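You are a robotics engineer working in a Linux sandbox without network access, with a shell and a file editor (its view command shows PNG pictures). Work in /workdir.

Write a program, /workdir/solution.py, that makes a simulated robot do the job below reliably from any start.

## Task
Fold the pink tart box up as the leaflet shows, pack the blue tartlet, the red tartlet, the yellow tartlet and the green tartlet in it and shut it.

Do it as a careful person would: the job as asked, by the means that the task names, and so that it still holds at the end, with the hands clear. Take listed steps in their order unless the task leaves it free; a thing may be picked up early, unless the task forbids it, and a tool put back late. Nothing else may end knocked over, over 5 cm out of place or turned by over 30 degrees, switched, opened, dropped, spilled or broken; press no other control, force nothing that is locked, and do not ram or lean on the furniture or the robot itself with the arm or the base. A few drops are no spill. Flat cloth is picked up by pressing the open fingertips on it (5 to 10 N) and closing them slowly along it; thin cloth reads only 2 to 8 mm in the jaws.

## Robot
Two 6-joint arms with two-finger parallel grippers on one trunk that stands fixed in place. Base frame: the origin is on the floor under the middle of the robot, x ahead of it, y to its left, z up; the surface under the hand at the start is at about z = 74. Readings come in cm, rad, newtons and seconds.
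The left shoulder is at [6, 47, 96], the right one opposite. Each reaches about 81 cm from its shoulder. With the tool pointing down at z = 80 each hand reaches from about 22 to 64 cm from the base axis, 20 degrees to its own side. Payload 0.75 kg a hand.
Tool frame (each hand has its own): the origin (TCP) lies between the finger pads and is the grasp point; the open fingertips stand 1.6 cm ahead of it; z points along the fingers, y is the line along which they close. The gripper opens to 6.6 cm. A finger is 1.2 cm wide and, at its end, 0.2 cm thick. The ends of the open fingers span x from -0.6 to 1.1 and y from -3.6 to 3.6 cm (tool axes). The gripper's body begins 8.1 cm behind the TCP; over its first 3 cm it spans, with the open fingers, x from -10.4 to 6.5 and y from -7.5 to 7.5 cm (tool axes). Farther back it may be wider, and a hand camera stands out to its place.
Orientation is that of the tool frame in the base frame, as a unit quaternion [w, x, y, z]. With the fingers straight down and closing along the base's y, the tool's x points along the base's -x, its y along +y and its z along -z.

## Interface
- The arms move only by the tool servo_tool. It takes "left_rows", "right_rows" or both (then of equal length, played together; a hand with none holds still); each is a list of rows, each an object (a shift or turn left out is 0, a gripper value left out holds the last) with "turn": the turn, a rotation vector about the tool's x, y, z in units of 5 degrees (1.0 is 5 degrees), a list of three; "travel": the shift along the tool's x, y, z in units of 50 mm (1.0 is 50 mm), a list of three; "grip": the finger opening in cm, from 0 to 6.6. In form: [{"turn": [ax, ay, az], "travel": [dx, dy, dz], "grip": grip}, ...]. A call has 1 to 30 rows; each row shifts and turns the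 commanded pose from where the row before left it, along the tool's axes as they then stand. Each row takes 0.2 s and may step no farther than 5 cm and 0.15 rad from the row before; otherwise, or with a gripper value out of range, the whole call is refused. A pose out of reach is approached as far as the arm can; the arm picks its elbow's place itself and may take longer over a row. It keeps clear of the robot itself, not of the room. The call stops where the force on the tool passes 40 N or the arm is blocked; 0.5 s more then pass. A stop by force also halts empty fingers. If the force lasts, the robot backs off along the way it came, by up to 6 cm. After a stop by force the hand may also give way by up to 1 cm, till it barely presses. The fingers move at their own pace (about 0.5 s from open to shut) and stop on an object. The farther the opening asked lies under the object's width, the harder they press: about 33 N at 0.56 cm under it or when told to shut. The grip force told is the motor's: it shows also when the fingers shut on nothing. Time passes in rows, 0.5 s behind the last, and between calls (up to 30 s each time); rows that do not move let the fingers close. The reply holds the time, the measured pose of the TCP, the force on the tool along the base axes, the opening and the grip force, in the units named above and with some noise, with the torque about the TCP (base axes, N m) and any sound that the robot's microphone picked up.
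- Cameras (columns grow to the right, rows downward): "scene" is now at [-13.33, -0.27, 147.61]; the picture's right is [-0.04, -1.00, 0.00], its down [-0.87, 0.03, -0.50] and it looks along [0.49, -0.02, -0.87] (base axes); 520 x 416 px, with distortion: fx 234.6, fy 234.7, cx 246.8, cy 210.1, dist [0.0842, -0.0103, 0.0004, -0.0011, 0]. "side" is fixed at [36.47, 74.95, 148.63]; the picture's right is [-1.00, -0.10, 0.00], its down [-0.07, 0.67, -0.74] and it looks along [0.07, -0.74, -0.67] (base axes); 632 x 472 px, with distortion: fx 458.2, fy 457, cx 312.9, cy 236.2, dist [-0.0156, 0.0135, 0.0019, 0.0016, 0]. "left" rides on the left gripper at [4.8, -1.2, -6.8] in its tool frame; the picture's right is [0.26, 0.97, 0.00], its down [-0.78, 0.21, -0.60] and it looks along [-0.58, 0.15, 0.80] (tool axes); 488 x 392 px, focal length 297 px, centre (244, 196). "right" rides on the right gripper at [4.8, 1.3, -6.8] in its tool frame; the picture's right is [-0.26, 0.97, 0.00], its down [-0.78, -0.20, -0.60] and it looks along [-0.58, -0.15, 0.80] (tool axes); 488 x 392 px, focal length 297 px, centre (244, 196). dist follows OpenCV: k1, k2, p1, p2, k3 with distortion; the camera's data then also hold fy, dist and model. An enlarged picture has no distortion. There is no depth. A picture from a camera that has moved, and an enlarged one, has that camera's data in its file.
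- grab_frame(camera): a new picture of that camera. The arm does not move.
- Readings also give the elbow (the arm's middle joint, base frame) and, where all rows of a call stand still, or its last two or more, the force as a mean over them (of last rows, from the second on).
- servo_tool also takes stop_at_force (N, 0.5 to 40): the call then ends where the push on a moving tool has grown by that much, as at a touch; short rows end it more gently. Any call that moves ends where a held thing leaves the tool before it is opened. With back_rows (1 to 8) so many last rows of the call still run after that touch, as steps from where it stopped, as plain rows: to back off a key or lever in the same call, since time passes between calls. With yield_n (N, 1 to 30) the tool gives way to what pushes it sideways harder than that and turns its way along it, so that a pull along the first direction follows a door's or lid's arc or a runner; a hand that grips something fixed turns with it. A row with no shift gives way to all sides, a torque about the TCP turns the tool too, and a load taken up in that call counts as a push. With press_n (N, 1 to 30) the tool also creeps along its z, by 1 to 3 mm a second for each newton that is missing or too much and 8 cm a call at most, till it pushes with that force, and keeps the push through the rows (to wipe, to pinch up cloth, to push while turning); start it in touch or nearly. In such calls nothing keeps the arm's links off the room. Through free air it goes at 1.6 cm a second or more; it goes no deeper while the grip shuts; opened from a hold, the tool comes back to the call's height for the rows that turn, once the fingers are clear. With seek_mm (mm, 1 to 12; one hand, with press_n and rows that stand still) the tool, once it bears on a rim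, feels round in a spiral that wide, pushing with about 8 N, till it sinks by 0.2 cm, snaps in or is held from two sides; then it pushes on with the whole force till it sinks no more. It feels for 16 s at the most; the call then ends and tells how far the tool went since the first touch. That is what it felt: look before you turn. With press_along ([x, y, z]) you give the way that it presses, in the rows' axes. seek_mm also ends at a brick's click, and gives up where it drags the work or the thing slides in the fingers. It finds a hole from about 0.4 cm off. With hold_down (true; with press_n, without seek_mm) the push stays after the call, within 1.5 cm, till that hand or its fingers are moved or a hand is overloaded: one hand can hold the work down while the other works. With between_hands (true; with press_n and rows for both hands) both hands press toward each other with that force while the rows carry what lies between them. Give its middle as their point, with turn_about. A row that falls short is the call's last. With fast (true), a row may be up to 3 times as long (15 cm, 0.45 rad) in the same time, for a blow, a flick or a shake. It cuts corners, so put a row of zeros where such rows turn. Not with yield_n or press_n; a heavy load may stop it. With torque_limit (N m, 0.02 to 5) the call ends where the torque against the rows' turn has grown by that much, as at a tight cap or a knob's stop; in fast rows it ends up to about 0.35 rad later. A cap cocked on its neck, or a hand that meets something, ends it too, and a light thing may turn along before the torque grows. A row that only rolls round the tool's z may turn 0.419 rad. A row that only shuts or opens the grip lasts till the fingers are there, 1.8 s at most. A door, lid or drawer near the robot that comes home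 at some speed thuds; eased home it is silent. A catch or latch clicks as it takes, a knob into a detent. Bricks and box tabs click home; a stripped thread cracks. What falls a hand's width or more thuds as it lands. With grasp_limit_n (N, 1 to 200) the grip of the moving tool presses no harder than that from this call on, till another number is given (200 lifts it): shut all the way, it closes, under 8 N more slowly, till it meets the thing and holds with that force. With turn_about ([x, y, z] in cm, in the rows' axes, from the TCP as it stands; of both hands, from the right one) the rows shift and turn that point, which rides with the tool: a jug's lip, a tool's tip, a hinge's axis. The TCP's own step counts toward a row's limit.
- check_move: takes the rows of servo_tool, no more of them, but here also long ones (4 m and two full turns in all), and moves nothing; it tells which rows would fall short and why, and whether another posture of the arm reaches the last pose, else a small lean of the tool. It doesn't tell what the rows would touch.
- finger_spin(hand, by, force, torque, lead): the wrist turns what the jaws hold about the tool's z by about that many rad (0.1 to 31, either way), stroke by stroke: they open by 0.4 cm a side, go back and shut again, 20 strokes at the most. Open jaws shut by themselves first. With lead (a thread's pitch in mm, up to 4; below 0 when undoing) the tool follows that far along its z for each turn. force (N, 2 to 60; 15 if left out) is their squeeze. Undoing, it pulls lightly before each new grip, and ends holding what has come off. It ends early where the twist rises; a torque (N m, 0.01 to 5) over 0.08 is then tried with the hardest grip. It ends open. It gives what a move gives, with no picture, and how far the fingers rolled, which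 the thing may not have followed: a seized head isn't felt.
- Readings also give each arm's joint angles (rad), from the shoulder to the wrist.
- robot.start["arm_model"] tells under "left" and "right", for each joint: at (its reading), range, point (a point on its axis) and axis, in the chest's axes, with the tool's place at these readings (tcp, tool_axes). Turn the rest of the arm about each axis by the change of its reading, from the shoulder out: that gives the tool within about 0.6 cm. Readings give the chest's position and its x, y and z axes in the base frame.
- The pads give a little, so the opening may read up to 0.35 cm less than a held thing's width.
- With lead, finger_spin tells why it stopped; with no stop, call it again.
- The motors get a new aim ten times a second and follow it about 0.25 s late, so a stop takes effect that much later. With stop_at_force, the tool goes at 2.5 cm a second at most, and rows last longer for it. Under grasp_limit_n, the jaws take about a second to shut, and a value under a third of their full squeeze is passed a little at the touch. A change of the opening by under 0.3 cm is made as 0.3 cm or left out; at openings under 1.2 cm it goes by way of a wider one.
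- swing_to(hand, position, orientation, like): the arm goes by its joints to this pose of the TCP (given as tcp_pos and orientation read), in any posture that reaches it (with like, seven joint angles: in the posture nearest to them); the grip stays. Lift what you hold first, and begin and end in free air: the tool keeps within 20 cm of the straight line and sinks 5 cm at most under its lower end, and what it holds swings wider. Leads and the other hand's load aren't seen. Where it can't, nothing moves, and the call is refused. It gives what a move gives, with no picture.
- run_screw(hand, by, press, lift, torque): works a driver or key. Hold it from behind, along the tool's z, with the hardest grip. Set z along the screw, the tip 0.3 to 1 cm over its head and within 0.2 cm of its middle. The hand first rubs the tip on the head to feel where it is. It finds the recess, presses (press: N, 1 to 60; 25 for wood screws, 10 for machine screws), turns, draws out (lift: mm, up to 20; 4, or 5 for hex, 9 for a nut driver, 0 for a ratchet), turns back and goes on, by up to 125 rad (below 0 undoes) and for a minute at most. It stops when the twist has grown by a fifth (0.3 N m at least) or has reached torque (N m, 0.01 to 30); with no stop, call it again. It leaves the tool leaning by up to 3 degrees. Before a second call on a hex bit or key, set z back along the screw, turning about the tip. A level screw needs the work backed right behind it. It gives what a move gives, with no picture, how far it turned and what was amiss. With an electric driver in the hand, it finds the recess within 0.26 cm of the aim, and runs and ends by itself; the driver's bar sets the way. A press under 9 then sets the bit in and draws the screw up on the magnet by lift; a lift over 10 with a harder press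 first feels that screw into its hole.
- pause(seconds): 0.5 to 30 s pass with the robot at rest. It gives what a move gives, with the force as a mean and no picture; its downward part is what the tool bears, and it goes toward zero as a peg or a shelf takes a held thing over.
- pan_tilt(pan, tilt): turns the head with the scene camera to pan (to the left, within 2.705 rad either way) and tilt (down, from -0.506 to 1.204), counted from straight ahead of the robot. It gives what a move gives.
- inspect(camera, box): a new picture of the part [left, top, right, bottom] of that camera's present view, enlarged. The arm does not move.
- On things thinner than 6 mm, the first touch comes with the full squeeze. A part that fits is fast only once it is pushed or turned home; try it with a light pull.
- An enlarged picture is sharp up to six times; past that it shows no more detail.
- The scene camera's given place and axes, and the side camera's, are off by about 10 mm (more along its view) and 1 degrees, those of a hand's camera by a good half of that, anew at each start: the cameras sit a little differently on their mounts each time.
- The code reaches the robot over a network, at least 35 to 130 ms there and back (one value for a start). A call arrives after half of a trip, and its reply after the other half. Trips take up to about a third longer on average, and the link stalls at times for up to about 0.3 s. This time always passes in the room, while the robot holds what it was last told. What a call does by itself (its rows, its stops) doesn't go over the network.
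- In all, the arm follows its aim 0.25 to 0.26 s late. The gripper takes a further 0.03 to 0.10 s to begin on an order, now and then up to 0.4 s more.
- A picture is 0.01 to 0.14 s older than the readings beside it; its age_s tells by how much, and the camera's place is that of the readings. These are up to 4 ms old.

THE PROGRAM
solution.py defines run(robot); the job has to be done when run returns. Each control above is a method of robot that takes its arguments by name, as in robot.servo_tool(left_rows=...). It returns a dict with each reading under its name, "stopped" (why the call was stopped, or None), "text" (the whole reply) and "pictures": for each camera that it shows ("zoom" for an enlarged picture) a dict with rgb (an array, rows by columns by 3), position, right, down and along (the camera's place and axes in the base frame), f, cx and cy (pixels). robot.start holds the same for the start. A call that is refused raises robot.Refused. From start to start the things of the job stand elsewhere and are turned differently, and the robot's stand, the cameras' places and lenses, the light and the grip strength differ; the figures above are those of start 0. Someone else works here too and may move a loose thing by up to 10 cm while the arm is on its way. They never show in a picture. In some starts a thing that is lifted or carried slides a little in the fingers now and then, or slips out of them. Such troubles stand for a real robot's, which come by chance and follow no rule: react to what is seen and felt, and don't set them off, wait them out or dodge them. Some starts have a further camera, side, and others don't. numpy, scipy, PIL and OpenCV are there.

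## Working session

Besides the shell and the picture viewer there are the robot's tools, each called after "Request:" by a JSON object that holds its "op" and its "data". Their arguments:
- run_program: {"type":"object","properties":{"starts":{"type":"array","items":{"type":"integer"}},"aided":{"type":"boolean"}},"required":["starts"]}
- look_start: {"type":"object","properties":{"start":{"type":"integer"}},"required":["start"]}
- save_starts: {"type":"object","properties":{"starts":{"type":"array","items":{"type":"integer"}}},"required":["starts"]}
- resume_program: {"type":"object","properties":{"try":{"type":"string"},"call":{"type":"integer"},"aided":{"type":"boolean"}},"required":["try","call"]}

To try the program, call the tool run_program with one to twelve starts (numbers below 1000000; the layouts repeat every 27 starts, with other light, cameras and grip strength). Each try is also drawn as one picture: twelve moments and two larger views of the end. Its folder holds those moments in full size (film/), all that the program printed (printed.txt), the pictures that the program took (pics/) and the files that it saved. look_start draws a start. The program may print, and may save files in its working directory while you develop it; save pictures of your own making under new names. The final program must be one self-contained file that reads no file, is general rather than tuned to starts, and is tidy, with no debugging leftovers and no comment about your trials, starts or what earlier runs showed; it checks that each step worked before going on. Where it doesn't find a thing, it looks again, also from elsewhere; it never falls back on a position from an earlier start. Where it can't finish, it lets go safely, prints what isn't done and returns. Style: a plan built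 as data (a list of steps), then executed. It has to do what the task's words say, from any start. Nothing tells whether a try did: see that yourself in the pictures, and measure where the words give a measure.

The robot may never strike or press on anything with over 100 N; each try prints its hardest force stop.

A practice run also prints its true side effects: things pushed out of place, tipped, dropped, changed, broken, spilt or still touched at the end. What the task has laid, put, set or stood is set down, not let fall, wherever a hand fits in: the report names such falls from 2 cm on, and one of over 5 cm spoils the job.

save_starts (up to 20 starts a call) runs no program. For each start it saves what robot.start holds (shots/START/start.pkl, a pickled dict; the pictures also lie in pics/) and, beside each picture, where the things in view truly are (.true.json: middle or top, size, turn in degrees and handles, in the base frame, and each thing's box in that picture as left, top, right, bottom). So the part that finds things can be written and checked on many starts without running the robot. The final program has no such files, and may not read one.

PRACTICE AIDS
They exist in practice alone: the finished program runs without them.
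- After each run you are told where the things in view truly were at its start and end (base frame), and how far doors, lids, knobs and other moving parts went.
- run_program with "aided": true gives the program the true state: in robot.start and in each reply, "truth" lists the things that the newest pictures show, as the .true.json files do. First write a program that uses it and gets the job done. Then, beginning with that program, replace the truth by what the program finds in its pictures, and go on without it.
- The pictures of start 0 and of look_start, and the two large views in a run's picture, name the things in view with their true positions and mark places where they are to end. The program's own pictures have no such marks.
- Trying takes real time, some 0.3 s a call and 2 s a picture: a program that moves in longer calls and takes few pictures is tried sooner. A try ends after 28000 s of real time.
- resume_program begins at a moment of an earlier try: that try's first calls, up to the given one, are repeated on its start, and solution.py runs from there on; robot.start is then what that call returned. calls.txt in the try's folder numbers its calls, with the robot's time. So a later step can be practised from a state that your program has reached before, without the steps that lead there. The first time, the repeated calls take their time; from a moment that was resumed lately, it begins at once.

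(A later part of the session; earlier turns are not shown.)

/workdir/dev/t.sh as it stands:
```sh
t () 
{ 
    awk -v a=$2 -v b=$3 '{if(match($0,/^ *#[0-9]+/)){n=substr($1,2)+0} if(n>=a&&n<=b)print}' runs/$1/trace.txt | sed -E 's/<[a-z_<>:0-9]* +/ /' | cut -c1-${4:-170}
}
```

```bash
cd /workdir; cat runs/064_start304/log.txt; . dev/t.sh; t 064_start304 363 520 150 | grep -v "insist\|settle\|travel\|hover\|rise:" | sed 's/ iw=94(101)//; s/ nfe=95(90)//; s/ wt=8.(78)//'
```

```text
resumed /workdir/runs/061_start304/s13.npy 0.0
13 #339 t747 k wall and the lid  bw=-0(1) lid=6(4) 39.9,1.8,179 
14 #377 t826 rease the far wing  fw=98(99) 40.0,1.8,177 
15 #415 t883 ease the near wing  nw=98(97) 39.6,2.2,181 
16 #442 t913 crease the flap  flap=60(58) 39.6,2.3,181 
   plan blue [34.75 32.5 ] 1.20 left 10 40 0 [42.33 -1.13] 1s
17 #458 t964 k the blue tartlet  39.3,3.2,180 
#363 raise_back:1379 R 0.8,30.9,0.5 e0.4,0.7,0.2 g5.50 P0 F24 | flap=16 
#364 raise_back:1380 R 0.2,29.9,2.0 e-0.1,-0.1,-0.2 g1.61 P0 F2 | flap=34 lid=3 bw=2 
#365 raise_back:1385 R -0.0,29.6,2.5 e-0.4,-0.8,0.2 g0.42 P0 F9 | flap=50 box=40.1,1.8,177 
#366 raise_back:1386 R -0.1,0.3,21.2 e-0.5,-0.2,-0.2 g0.38 P0 F17 | flap=-32 bw=90 lid=30 box=40.1,1.6,179 
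#367 look 39.8,1.7,178.5 v101/14 err -0.28,0.06,-0.5 bw=91 lid=29 WRONG flap=-40(-32) 4.1s
#369 raise_back:1390 R 0.6,30.2,2.6 e0.2,0.2,-0.3 g0.36 P0 F4 | flap=53 lid=2 bw=0 box=40.1,1.7,179 
#370 raise_back:1391 |  
#371 raise_back:1392 R 0.4,30.3,2.1 e0.0,-0.1,-0.2 g0.42 P0 F4 | flap=52 lid=0 
#372 raise_back:1393 |  
#373 raise_back:1394 R 0.5,33.0,7.7 e0.1,-0.2,0.5 g5.03 P0 F7 | flap=28 bw=1 lid=4 
#376 look 39.9,1.8,179.0 v208/2 err -0.24,0.07,0.0 bw=-0 lid=6 flap=29 WRONG 5.2s
13 #339 t747 k wall and the lid  bw=-0(1) lid=6(4) 39.9,1.8,179 
#378 look 39.8,1.8,179.1 v206/3 err -0.25,0.07,0.1  WRONG 0.2s
#381 look 39.6,2.2,179.3 v230/3 err -0.23,0.07,0.3  WRONG 0.3s
   choose (-30, -20, 45) [ 2.3  1.  12.4 16.1 14.5  1.3  6.5 21.4]
#386 look 39.5,2.1,179.8 v154/3 err -0.29,0.11,-0.2  WRONG 0.3s
#387 plant:998 L -2.1,15.8,1.1 e0.3,0.0,0.6 g0.00 P14 F23 | lid=0 box=39.8,1.9,180 t1 
#389 look 39.7,1.9,179.8 v145/4 err -0.14,-0.00,-0.2  WRONG 0.6s
   choose (32, (0, 30, 90), array([ 7.7 , 23.5 ,  0.14])) [ 0.8  2.6  5.3  9.2  3.8  1.7 24.8  6.6]
#393 pry:1141 R 9.4,23.2,0.4 e0.2,0.1,0.1 g6.31 P6 F13 |  
#394 pry:1143 R 9.3,23.2,0.4 e0.2,0.1,0.1 g6.31 P14 F13 |  
#395 pry:1146 R 9.7,23.2,0.6 e0.6,0.5,0.1 g5.34 P14 F17 | fw=6 box=39.8,1.9,179 t1 
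#396 pry:1146 R 9.7,23.3,0.9 e0.6,0.7,-0.0 g5.15 P14 F16 | fw=12 box=39.9,1.9,179 t1 
#397 pry:1146 R 9.3,23.5,1.8 e0.7,1.3,-0.3 g4.76 P14 F15 | fw=33 
#398 pry:1147 | box=40.0,1.9,178 t1 
#399 pry:1149 R 9.3,22.6,2.2 e-0.1,-0.5,0.2 g6.32 P1 F9 | fw=15 
#400 pry:1150 R 9.8,22.9,0.5 e-0.0,-0.2,0.1 g6.31 P0 F8 |  
#401 look 39.8,1.9,178.2 v131/1 err -0.17,-0.00,0.2   0.3s
#402 crease:1201 R 9.4,23.0,1.2 e0.6,-0.1,0.7 g5.56 P0 F13 | fw=22 box=40.1,1.8,178 t1 
#403 crease:1202 R 1.2,22.8,1.5 e-0.4,-0.4,-0.1 g5.50 P3 F6 | fw=165 box=40.1,1.8,177 t1 
#412 crease:1205 R 6.3,22.9,4.7 e-0.1,-0.2,0.0 g5.50 P0 F8 | fw=99 
#414 look 40.0,1.8,177.3 v139/2 err -0.06,0.03,0.3 fw=98 WRONG 1.1s
14 #377 t826 rease the far wing  fw=98(99) 40.0,1.8,177 
#416 look 40.0,1.8,177.3 v138/1 err -0.07,0.02,0.3  WRONG 0.3s
   choose (32, (0, 30, 90), array([-7.7 , 23.5 ,  0.14])) [ 1.1  3.7  6.7  9.9  0.7  1.7  5.2 18.2]
#420 pry:1141 R -9.8,22.8,0.3 e-0.7,-0.3,0.0 g6.23 P6 F29 |  
#421 pry:1143 R -9.8,22.8,0.3 e-0.7,-0.3,-0.0 g6.23 P5 F25 |  
#422 pry:1146 R -9.6,22.8,0.5 e-0.5,-0.3,-0.1 g5.88 P5 F26 | nw=4 box=40.1,1.8,178 t1 
#423 pry:1146 R -9.5,22.8,0.8 e-0.4,-0.3,-0.1 g5.84 P5 F20 | nw=13 
#424 pry:1146 R -9.1,22.8,1.9 e-0.4,-0.3,-0.1 g5.53 P5 F19 | nw=38 
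#425 pry:1147 | nw=39 
#426 pry:1149 R -8.9,22.9,2.4 e0.5,-0.2,0.3 g6.38 P1 F9 | nw=18 
#427 pry:1150 R -9.3,22.7,1.0 e0.6,-0.4,0.6 g6.38 P0 F7 | nw=16 
#428 look 40.0,1.9,177.5 v91/2 err -0.07,0.05,-0.5  WRONG 0.3s
#429 crease:1201 R -9.5,22.6,0.4 e-0.7,-0.5,-0.0 g5.63 P0 F26 | nw=13 box=40.0,1.9,178 t1 
#430 crease:1202 R -1.2,23.1,1.4 e0.4,-0.0,-0.2 g5.51 P3 F9 | nw=164 box=39.8,2.2,-179 t1 
#439 crease:1205 R -5.8,22.8,5.3 e0.6,-0.3,0.6 g5.53 P0 F7 | nw=97 
#441 look 39.6,2.2,180.8 v126/3 err -0.18,0.01,-0.2 nw=98 WRONG 1.2s
15 #415 t883 ease the near wing  nw=98(97) 39.6,2.2,181 
#443 look 39.6,2.2,180.8 v126/2 err -0.19,0.00,-0.2  WRONG 0.2s
   choose (32, (0, 0, 0), array([ 3.  , 29.16,  0.14])) [ 2.4  2.6 12.8 13.9  0.5  2.2 27.4 10.3]
#446 crease:1201 R 3.0,30.8,0.4 e0.0,0.6,0.1 g5.62 P0 F21 | box=39.7,2.2,-179 t1 
#447 crease:1202 R 3.0,25.7,3.2 e-0.0,-0.2,-0.3 g5.50 P2 F9 | flap=100 lid=1 box=39.7,2.3,-179 t2 
#455 crease:1205 R 3.3,30.2,4.0 e0.3,-0.1,0.3 g5.45 P0 F8 | flap=58 lid=0 box=39.7,2.3,-179 t1 
#457 look 39.6,2.3,181.1 v144/2 err -0.15,-0.05,0.1 flap=60 WRONG 1.0s
16 #442 t913 crease the flap  flap=60(58) 39.6,2.3,181 
#463 look 39.3,3.2,179.5 v243/3 err -0.24,0.09,0.5  WRONG iw=94(102) 0.3s
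   tartlets {'b': array([-0.45, -0.5 ]), 'r': array([-0.75, -0.3 ]), 'y': array([-0.55,  0.8 ]), 'g': array([-0.15,  0.6 ])}
   plan blue [34.75 32.5 ] 1.20 left 10 40 0 [42.33 -1.13] 1s
   choose [30.58 30.57 80.61] [ 1.7  4.3 13.5 12.6 39.2  4.7  9.4 27. ]
   sight [35.16 33.01 74.  ] moved [0.41 0.51]
#467 take_tartlet:1697 L -4.2,-29.5,3.9 e0.2,0.3,0.0 g6.60 P0 F6 |  
   sight [35.02 32.93 74.  ] moved [-0.13 -0.08]
#472 close_on:1680 L -4.3,-29.6,0.6 e0.0,0.2,0.1 g6.60 P0 F3 |  
#474 close_on:1682 L -4.3,-29.7,0.4 e-0.0,0.1,-0.1 g5.23 P0 F6 | blu=35.3,32.9,75.4 
#475 carry_tartlet:1722 L -4.3,-29.8,4.2 e0.0,-0.0,0.1 g5.23 P0 F7 | blu=35.3,33.0,79.3 
#476 carry_tartlet:1722 L -0.7,-13.0,7.7 e-0.1,-0.3,0.1 g5.23 P0 F8 | blu=38.8,16.3,82.8 
#477 carry_tartlet:1722 L 3.1,3.9,7.8 e0.0,-0.5,-0.0 g5.23 P0 F14 | blu=42.5,-0.5,82.7 
#478 look 39.2,3.2,179.5 v223/0 err -0.25,0.09,0.5  WRONG iw=94(102) 0.2s
#479 carry_tartlet:1728 L 3.2,3.9,7.8 e0.0,-0.4,-0.0 g5.23 P0 F9 |  
#480 set_down:1707 L 3.1,4.0,4.0 e-0.0,-0.3,0.0 g5.23 P0 F4 | blu=42.4,-0.6,78.9 
#484 set_down:1709 L 3.1,4.1,0.8 e-0.1,-0.2,-0.1 g5.23 P0 F7 | blu=42.3,-0.7,75.7 
#485 set_down:1710 L 3.0,4.2,0.8 e-0.1,-0.1,-0.1 g5.81 P0 F7 | box=39.5,3.2,179 blu=42.4,-0.7,75.7 
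#486 set_down:1711 L 3.1,4.3,8.7 e-0.0,0.0,-0.2 g5.82 P0 F5 |  
#490 look 39.3,3.2,179.5 v246/2 err -0.18,0.04,0.5  WRONG iw=95(102) 0.3s
   tartlets {'b': array([-0.65,  0.2 ]), 'r': array([-0.75, -0.3 ]), 'y': array([-0.55,  0.8 ]), 'g': array([-0.15,  0.6 ])}
17 #458 t964 k the blue tartlet  39.3,3.2,180 
```

```bash
cd /workdir; wc -l fin/*; cat dev/build.sh
```

```text
  316 fin/bench.py
  104 fin/box.py
   58 fin/calib.py
  241 fin/fold.py
    1 fin/head.py
  123 fin/kin.py
  158 fin/lid.py
  316 fin/pack.py
  144 fin/plan.py
  234 fin/rig.py
   41 fin/see.py
  111 fin/tart.py
  106 fin/track.py
 1953 total
#!/bin/bash
# build.sh [STOP]: with a number, a traced build that ends after that step; without, the final file
cd /workdir; { for f in head kin box see track tart rig calib bench fold lid pack plan; do cat fin/$f.py; [ $f = plan ] || { echo; [ $f = head ] || echo; }; done; if [ -n "$1" ]; then echo "STOP=$1"; cat dev/trace.py; fi; } > solution.py
python3 -m py_compile solution.py
```

```bash
cd /workdir; cat fin/lid.py; cat fin/plan.py
```

```text
def cover(wall, lid, along=15.3, flap=0.0, reach=0.0):
    """A point of the lid or its flap, with the back wall, the lid and the flap each raised by their angle."""
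    return np.array([0, 8.16, MID]) + arc(Y, wall) * 5.7 + arc(Y, wall + lid) * along + arc(Y, wall + lid + flap) * reach


def raise_back(bench):
    """Takes the flap by its faces and stands the back wall and the lid up by it. Then lays them back,
    since the table has to back the lid while its wings and its flap are turned in."""
    hand, panel, now = bench.back, PANELS["flap"], bench.box.angle
    keys = [(0, 0, 30), (20, 12, 25), (55, 24, 15), (92, 29, 10)]

    def lift(how, angle, lap, lean, grip):
        point = cover(0, 0, flap=angle, reach=panel.width - (90 - angle) / 75) - arc(Y, 90 - lean) * lap + Y * MID
        return bench.goal(stance(how[0], lean, how[2]), np.r_[point[:2], max(point[2], 0.25)], grip, Y)

    def carry(how, wall, lid, lean, grip=0.0, reach=2.4):
        return bench.goal(stance(how[0], lean, how[2]), cover(wall, lid, flap=90 - lean - wall - lid, reach=reach), grip)

    def path(how):
        return [prying(bench, how, panel.root, Y, panel.width, a) for a in (0, 16, 31)] + [carry(how, *key) for key in keys]
    how = bench.choose(hand, path, [(x, 0, roll) for x in (0, -10, 10, -20) for roll in (0, 180)])
    lift, carry, begin = partial(lift, how), partial(carry, how), keys[0]
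    if now["back wall"] + now["lid"] + now["flap"] < 45:
        pry(bench, "flap", hand, how, panel.root)
        bench.run(hand, [lift(15, 1.3, 0, 5.5)], 0.5)
        bench.run(hand, through(lift, (15, 1.3, 0, 5.5), (35, 1.3, 12, 4.5), (55, 2.2, 30, 1.6), n=6), 0.6)
    else:
        begin = now["back wall"], now["lid"], np.clip(90 - now["back wall"] - now["lid"] - now["flap"], 10, 30)
        bench.hover(hand, carry(*begin, OPEN, 8), 0.0, 28.0, settle=False)
        bench.run(hand, [carry(*begin, OPEN)])
    bench.run(hand, [carry(*begin)], rows=5)
    bench.run(hand, through(carry, begin, *[key for key in keys if key[0] > begin[0]], n=10))
    bench.expect({"back wall": 90, "lid": 30, "flap": -40})
    bench.look(("back wall", "lid"))
    risen = bench.box.angle["back wall"]
    bench.run(hand, through(carry, keys[-1], (55, 5, 15), (35, -20, 25), (20, -25, 30), n=10))
    bench.rig.wait(4)
    bench.run(hand, through(carry, (20, -25, 30), keys[0], n=8))
    bench.rig.wait(10)
    bench.run(hand, [carry(*keys[0], 3.0), carry(*keys[0], 5.0, 8)], rows=4)
    bench.park(hand)
    bench.expect({"back wall": 3, "lid": -3, "flap": 30})
    bench.look(("back wall", "lid"), ("flap",))
    if risen < 80:
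        raise Failed("the back wall did not come up")


def behind_lid(bench, wall, lid, along, lean, force, roll):
    """The shut fingers against the outer face of the lid."""
    normal = arc(Y, wall + lid + 90)
    return bench.goal(stance(0, lean, roll), cover(wall, lid, along) - normal * MID, push=normal * force, corner=normal)


def astride(bench, lid, force, backing=0.0, gap=0.0):
    """One fingertip on the lid and the other behind the back wall's top."""
    normal = arc(Y, 180 + lid)
    upper = cover(90, lid, 5.3) - normal * MID
    way = np.array([0, 8.16 + MID + gap, 4.8]) - upper
    R = stance(0, np.degrees(np.arctan2(-way[2], way[1])), 0)
    return bench.goal(R, upper, np.linalg.norm(way), -Y, normal * force - Y * backing, np.zeros(3))


def steady(bench):
    """Lays the open fingers across the front wall's top and bears down on it."""
    R = stance(0, -56, 90)

    def at():
        return bench.goal(R, np.array([0, -7.45, 6.0]) + unit(R @ [-0.324, 0, 1]), 5.0)
    bench.hover(bench.front, at(), 3.0, settle=False)
    bench.look()
    bench.run(bench.front, [raised(at(), 1.0)])
    bench.rig.settle(bench.front)
    bench.plant(bench.front, at(), 13)
    bench.look()


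def lift_lid(bench):
    """Lifts the lid by a wing till the creases have set enough for a finger to get under it."""
    hand = bench.back

    def at(how, wall, lid, grip=0.0, height=3.0):
        point = cover(wall, lid, 8.5) + arc(Y, wall + lid + 90) * height + X * 7.5 * how[0]
        return bench.goal(stance(0, 10 - (wall + lid) * 0.6, how[1]), point, grip, corner=np.zeros(3))
    how = bench.choose(hand, lambda how: [at(how, 0, 0, 3), at(how, 46, 28)], [(s, roll) for s in (-1, 1) for roll in (90, -90)])
    at, now = partial(at, how), (bench.box.angle["back wall"], bench.box.angle["lid"])
    bench.hover(hand, at(*now, 3), 0.0, 16.0)
    bench.run(hand, [at(*now)], rows=7, grasp_limit_n=8)
    bench.run(hand, through(at, now, (46, 28), n=24))
    bench.rig.wait(8)
    bench.expect({"back wall": 22, "lid": 10})
    bench.run(hand, through(at, (46, 28), (17, 7), n=12) + [at(17, 7, 3)] * 3)
    bench.run(hand, [at(17, 7, 3, 9)], grasp_limit_n=200)
    bench.rise(hand, height=21.0)


def stand_lid(bench):
    """Gets a finger behind the lid, stands the back wall up, and lays the lid over till the wings are in."""
    hand, at, over = bench.back, partial(behind_lid, bench), partial(astride, bench)
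    wall, lid = bench.box.angle["back wall"], max(bench.box.angle["lid"], 28)
    if wall < 40:
        rising = [(7, 3, 12.6, 56, 0, -90), (25, 12, 12.6, 56, 0.3, -90), (84, 26, 12.6, 50, 0.8, -90)]
        turning = [rising[-1], (90, 27, 9, 48, 1.0, -45), (91, 28, 6, 46, 1.5, 0)]
    else:
        rising = [(wall - 25, lid - 10, 6, 46, 0, 0), (91, lid, 6, 46, 1.5, 0)]
        turning = rising[-1:] * 2
    away = Goal(shifted(at(*rising[0]).at, bench.B[:3, 1] * 8), 0)
    bench.choose(hand, lambda _: [away, over(54, 2)] + [at(*key) for key in rising + turning], [None])
    bench.hover(hand, away, 0.0, 21.0, settle=False)
    bench.run(hand, [at(*rising[0])])
    bench.expect({"back wall": 90, "lid": 55})
    bench.run(hand, through(at, *rising, n=16), 1.0)
    bench.rig.wait(6)
    bench.run(hand, through(at, *turning, n=14), 1.0)
    bench.run(hand, [over(lid, 1.8, 0, 1.8)], rows=6)
    bench.run(hand, through(over, (lid, 1.8, 0, 1.8), (54, 2.2, 0, 0.1), n=12))
    bench.rig.wait(4)


def lay_lid(bench):
    """Bends the flap in with one hand while the other backs the box and lays the lid down."""
    hand, guide, over = bench.back, bench.front, partial(astride, bench)
    rest, sag = bench.box.angle["flap"], np.clip(bench.box.angle["lid"] - 55.5, 0, 8)

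    def flap(lid, angle, gap=0.0, force=0.0):
        normal = arc(Y, 180 + lid + angle)
        point = cover(90, lid, 15.3, angle, 3.2) - normal * (MID + gap)
        return bench.goal(stance(0, -56, 90), point, 5.0, corner=Y, push=normal * force)

    def both(lid, angle, force, raise_by):
        return {hand: over(lid - 2 - raise_by, 2 + max(lid - 60, 0) / 8, force), guide: flap(lid, angle, 0, force)}
    T, outward = bench.arm[guide].goal(), -bench.B[:3, 1]
    bench.run(hand, [over(54 - sag, 2.2, 0, 0.1)], rows=2)
    round_flap = [Goal(shifted(T, UP * up + outward * out)) for up, out in ((1.5, 0), (2.5, 6), (7.5, 7))]
    bench.run(guide, [Goal(), *round_flap, flap(57, rest - 25, 3.0), flap(57, rest, 1.2)], 1.5, rows=2)
    bench.rig.run(through(both, (57, rest, 0, sag), (60, 108, 2.5, sag), n=14), 1.0)
    bench.rig.run(through(both, (60, 108, 2.5, sag), (75, 108, 2.5, 0), n=12), 1.0)
    bench.rig.run([{hand: over(79, 5), guide: flap(75, 100, 0.3)},
                   {guide: Goal(shifted(flap(75, 100).at, UP * 1.5 + outward * 5))}], 1.0, rows=4)
    bench.expect({"lid": 91, "flap": 88})
    bench.run(hand, through(over, (79, 5, 0, 0), (91, 9, 0, 0.3), n=10))
    bench.rig.wait(10)
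    bench.run(hand, [over(90, 0, 0, 0.7)], rows=4)
    bench.park(*SIDE)
    bench.rig.wait(6)


def shut_lid(bench):
    bench.park(*SIDE)
    bench.look()
    steady(bench)
    if bench.box.angle["back wall"] + bench.box.angle["lid"] < 20:
        lift_lid(bench)
        bench.look(("back wall", "lid"))
        if bench.box.angle["back wall"] + bench.box.angle["lid"] < 14:
            raise Failed("the lid slipped from the fingers")
    stand_lid(bench)
    bench.look(("lid",), ("flap",))
    lay_lid(bench)
def find_box(bench):
    """Finds the flat blank, turning the head where it is not in view, and corrects the head camera's place by its known shape."""
    bench.park(*SIDE)
    for pan, tilt in ((0, 1.0), (0.25, 1.1), (-0.25, 1.1), (0, 1.1)):
        box = search_box(bench.rig.scene_picture(TABLE_VIEW), bench.box, np.radians(np.arange(0, 360, 4)))
        bench.calibration.add_place(box)
        if bench.calibration.add_view(bench.rig.scene_picture(apply(box.frame, BOX_VIEW)), box, (24, 12, 6, 3)):
            bench.box = bench.calibration.adjust()
            bench.look()
            return
        bench.rig.turn_head(pan, tilt)
    raise Failed("the blank is not to be seen")


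def calibrate(bench):
    """Shows the flat blank to both hands' cameras from several sides, and works out the arms' and cameras' errors."""
    bench.park(*SIDE)
    rig, calibration, picture = bench.rig, bench.calibration, bench.look()
    begun, middle, seen = len(calibration.views), apply(bench.B, [0, 7, 0]), dict.fromkeys(SIDE, 0)
    calibration.add_place(bench.box)
    calibration.add_view(picture, bench.box, (6, 3))
    bench.leaflet = find_leaflet(rig.scene_picture(TABLE_VIEW))

    def view(hand, swerve, lean, roll, distance, back):
        s, arm = SIDE[hand], bench.arm[hand]
        R = outreach(arm, middle, lean, roll * s, swerve * s)
        x, y, z = middle - unit(R @ [-0.4, 0, 0.9]) * distance - back * unit((middle - arm.kin.shoulder) * [1, 1, 0])
        return Goal(frame(R, [np.clip(x, 22, 48), middle[1] + s * max(s * (y - middle[1]), 13), max(z, TABLE + 11)]), OPEN)
    for pose in ((0, 0, 0, 20), (-11, 29, 52, 17), (11, 17, -40, 17), (0, 9, 86, 15), (0, 9, -74, 15)):
        options = {hand: [view(hand, *pose, back) for back in range(0, 20, 2)] for hand in SIDE}
        options = {hand: [goal for goal in goals if bench.leeway(hand, [goal]).min() > 0.5] for hand, goals in options.items()}
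        stage = {hand: goals[0] for hand, goals in options.items() if goals}
        if stage:
            rig.run([stage], 3.0, joints=True)
            for hand in stage:
                seen[hand] += calibration.add_view(rig.hand_picture(hand), bench.box, (40, 25, 12, 6, 3))
            bench.box = calibration.adjust()
    bench.park(*SIDE)
    before = bench.box.place
    bench.look()
    if min(seen.values()) < 3 or np.abs((bench.box.place - before) * (1, 1, 20)).max() > 0.4:
        del calibration.views[begun:]
        raise Failed("the cameras do not agree on where the blank lies")
    bench.leaflet = find_leaflet(rig.scene_picture(TABLE_VIEW))


def stands(bench, ranges):
    """Whether hinges are seen to stand within their ranges of degrees, if need be with the free hands out of the view."""
    for hands in ([], [hand for hand in SIDE if not bench.holds(hand)]):
        bench.park(*hands)
        bench.look(tuple(ranges))
        if all(low <= bench.box.angle[name] <= high for name, (low, high) in ranges.items()):
            return True
    return False


def lies_at(bench, spot):
    bench.look()
    return np.all(np.less(bench.astray(spot), (2, 4)))


def is_clear(bench):
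    return not in_the_way(bench)


def is_locked(bench):
    if bench.locked:
        bench.expect({"front wall": 90, "wall top": 86, "inner wall": 94})
    bench.look(*[] if bench.locked else [("front wall", "inner wall"), ("wall top",)])
    return bench.locked


def is_shut(bench):
    return stands(bench, {"back wall": (82, 98), "lid": (88, 100)}) and stands(bench, {"flap": (45, 135)})


FAR = Spot(-4.0, 0.8, 16.5, (-14, 14), 33.0)
NEAR = Spot(-4.0, 0, 11.5, (-14, 14), 38.4)
FAR_WING = Spot(-2.0, 0, 15.5, (17, 28), 33.0)
NEAR_WING = Spot(-2.0, 0, 11.5, (-14, 14), 38.4)
SPOTS = {"far": FAR, "near": NEAR}
WING_SPOTS = {"far": FAR_WING, "near": NEAR_WING}

ON_BASE = {"front": Hold("back", [(0, 36, -90)], (0, 5.5)), "back": Hold("front", [(0, -20, -90)], (0, -1.5))}
IN_TRAY = {"front": Hold("back", [(0, 22, 90)], (0, 2)), "back": Hold("front", [(0, -20, -90)], (0, -0.5))}
ON_LID = Hold("front", [(-30, -20, 45), (-30, -25, 45), (-35, -20, 45), (-20, -25, 45), (-25, -32, 45)], (-2.5, 15.5))

Step = namedtuple("Step", "name action check hold spot", defaults=(None, None, None))
PLAN = [
    Step("find the blank", find_box),
    Step("calibrate the arms", calibrate),
    Step("set tartlets out of the way", clear_table, is_clear),
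    Step("lay the blank square", partial(Bench.drag, spot=FAR), partial(lies_at, spot=FAR)),
    Step("calibrate the arms at the work place", calibrate),
    *[Step(f"fold up the {way} side",
           partial(crease, name=f"{way} side", role="front", stances=leaning(-1), places=(-3.5, -5, -2), rest=90.5, force=4.0),
           partial(stands, ranges={f"{way} side": (82, 104)}), ON_BASE["front"], SPOTS[way]) for way in WAYS],
    *[Step(f"turn in the {way} {end} ear", partial(tuck, way=way, end=end, rest=89),
           partial(stands, ranges={f"{way} {end} ear": (80, 105)}), ON_BASE[end], SPOTS[way]) for end in ENDS for way in WAYS],
    Step("fold up the front wall", raise_front,
         partial(stands, ranges={"front wall": (35, 95), "inner wall": (-20, 120)}), IN_TRAY["front"], NEAR),
    Step("roll the inner wall over and lock its tabs", lock_front, is_locked, IN_TRAY["front"], NEAR),
    Step("fold up the back wall and the lid", raise_back, None, IN_TRAY["back"], NEAR_WING),
    *[Step(f"crease the {way} wing",
           partial(crease, name=f"{way} wing", role="back", stances=leaning(1), places=(23.5, 25, 22), rest=95.5, force=3.0),
           partial(stands, ranges={f"{way} wing": (88, 112)}), ON_LID, WING_SPOTS[way]) for way in WAYS],
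    Step("crease the flap",
         partial(crease, name="flap", role="back", stances=[(x, 0, roll) for roll in (0, 180) for x in (0, 10, 20)],
                 places=(3, 0), rest=55.5, force=2.0),
         partial(stands, ranges={"flap": (42, 75)}), ON_LID, NEAR_WING),
    *[Step(f"pack the {colour} tartlet", partial(pack, colour=colour), partial(is_packed, colour=colour)) for colour in GLAZE],
    Step("shut the lid", shut_lid, is_shut),
]
ATTEMPTS = 4


def carry_out(bench, step):
    """Tries a step till its check is passed. Gives None then, and else what went wrong last."""
    trouble = None
    for _ in range(ATTEMPTS):
        try:
            if trouble and step.check and step.check(bench):
                return None
            if step.hold:
                bench.hold(step.hold, step.spot, 2.5 if trouble else 5.0)
            step.action(bench)
            if step.check is None or step.check(bench):
                return None
            trouble = "it did not come out as it should"
        except (Failed, ValueError, IndexError, cv2.error, bench.rig.robot.Refused) as failure:
            trouble = str(failure)
            bench.let_go()
    return trouble


def run(robot):
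    bench = Bench(robot)
    for i, step in enumerate(PLAN):
        trouble = carry_out(bench, step)
        if trouble:
            bench.let_go()
            print(f"Could not {step.name}: {trouble}. Not done: " + "; ".join(later.name for later in PLAN[i:]) + ".")
            return
    print("The box is folded, packed and shut.")
```

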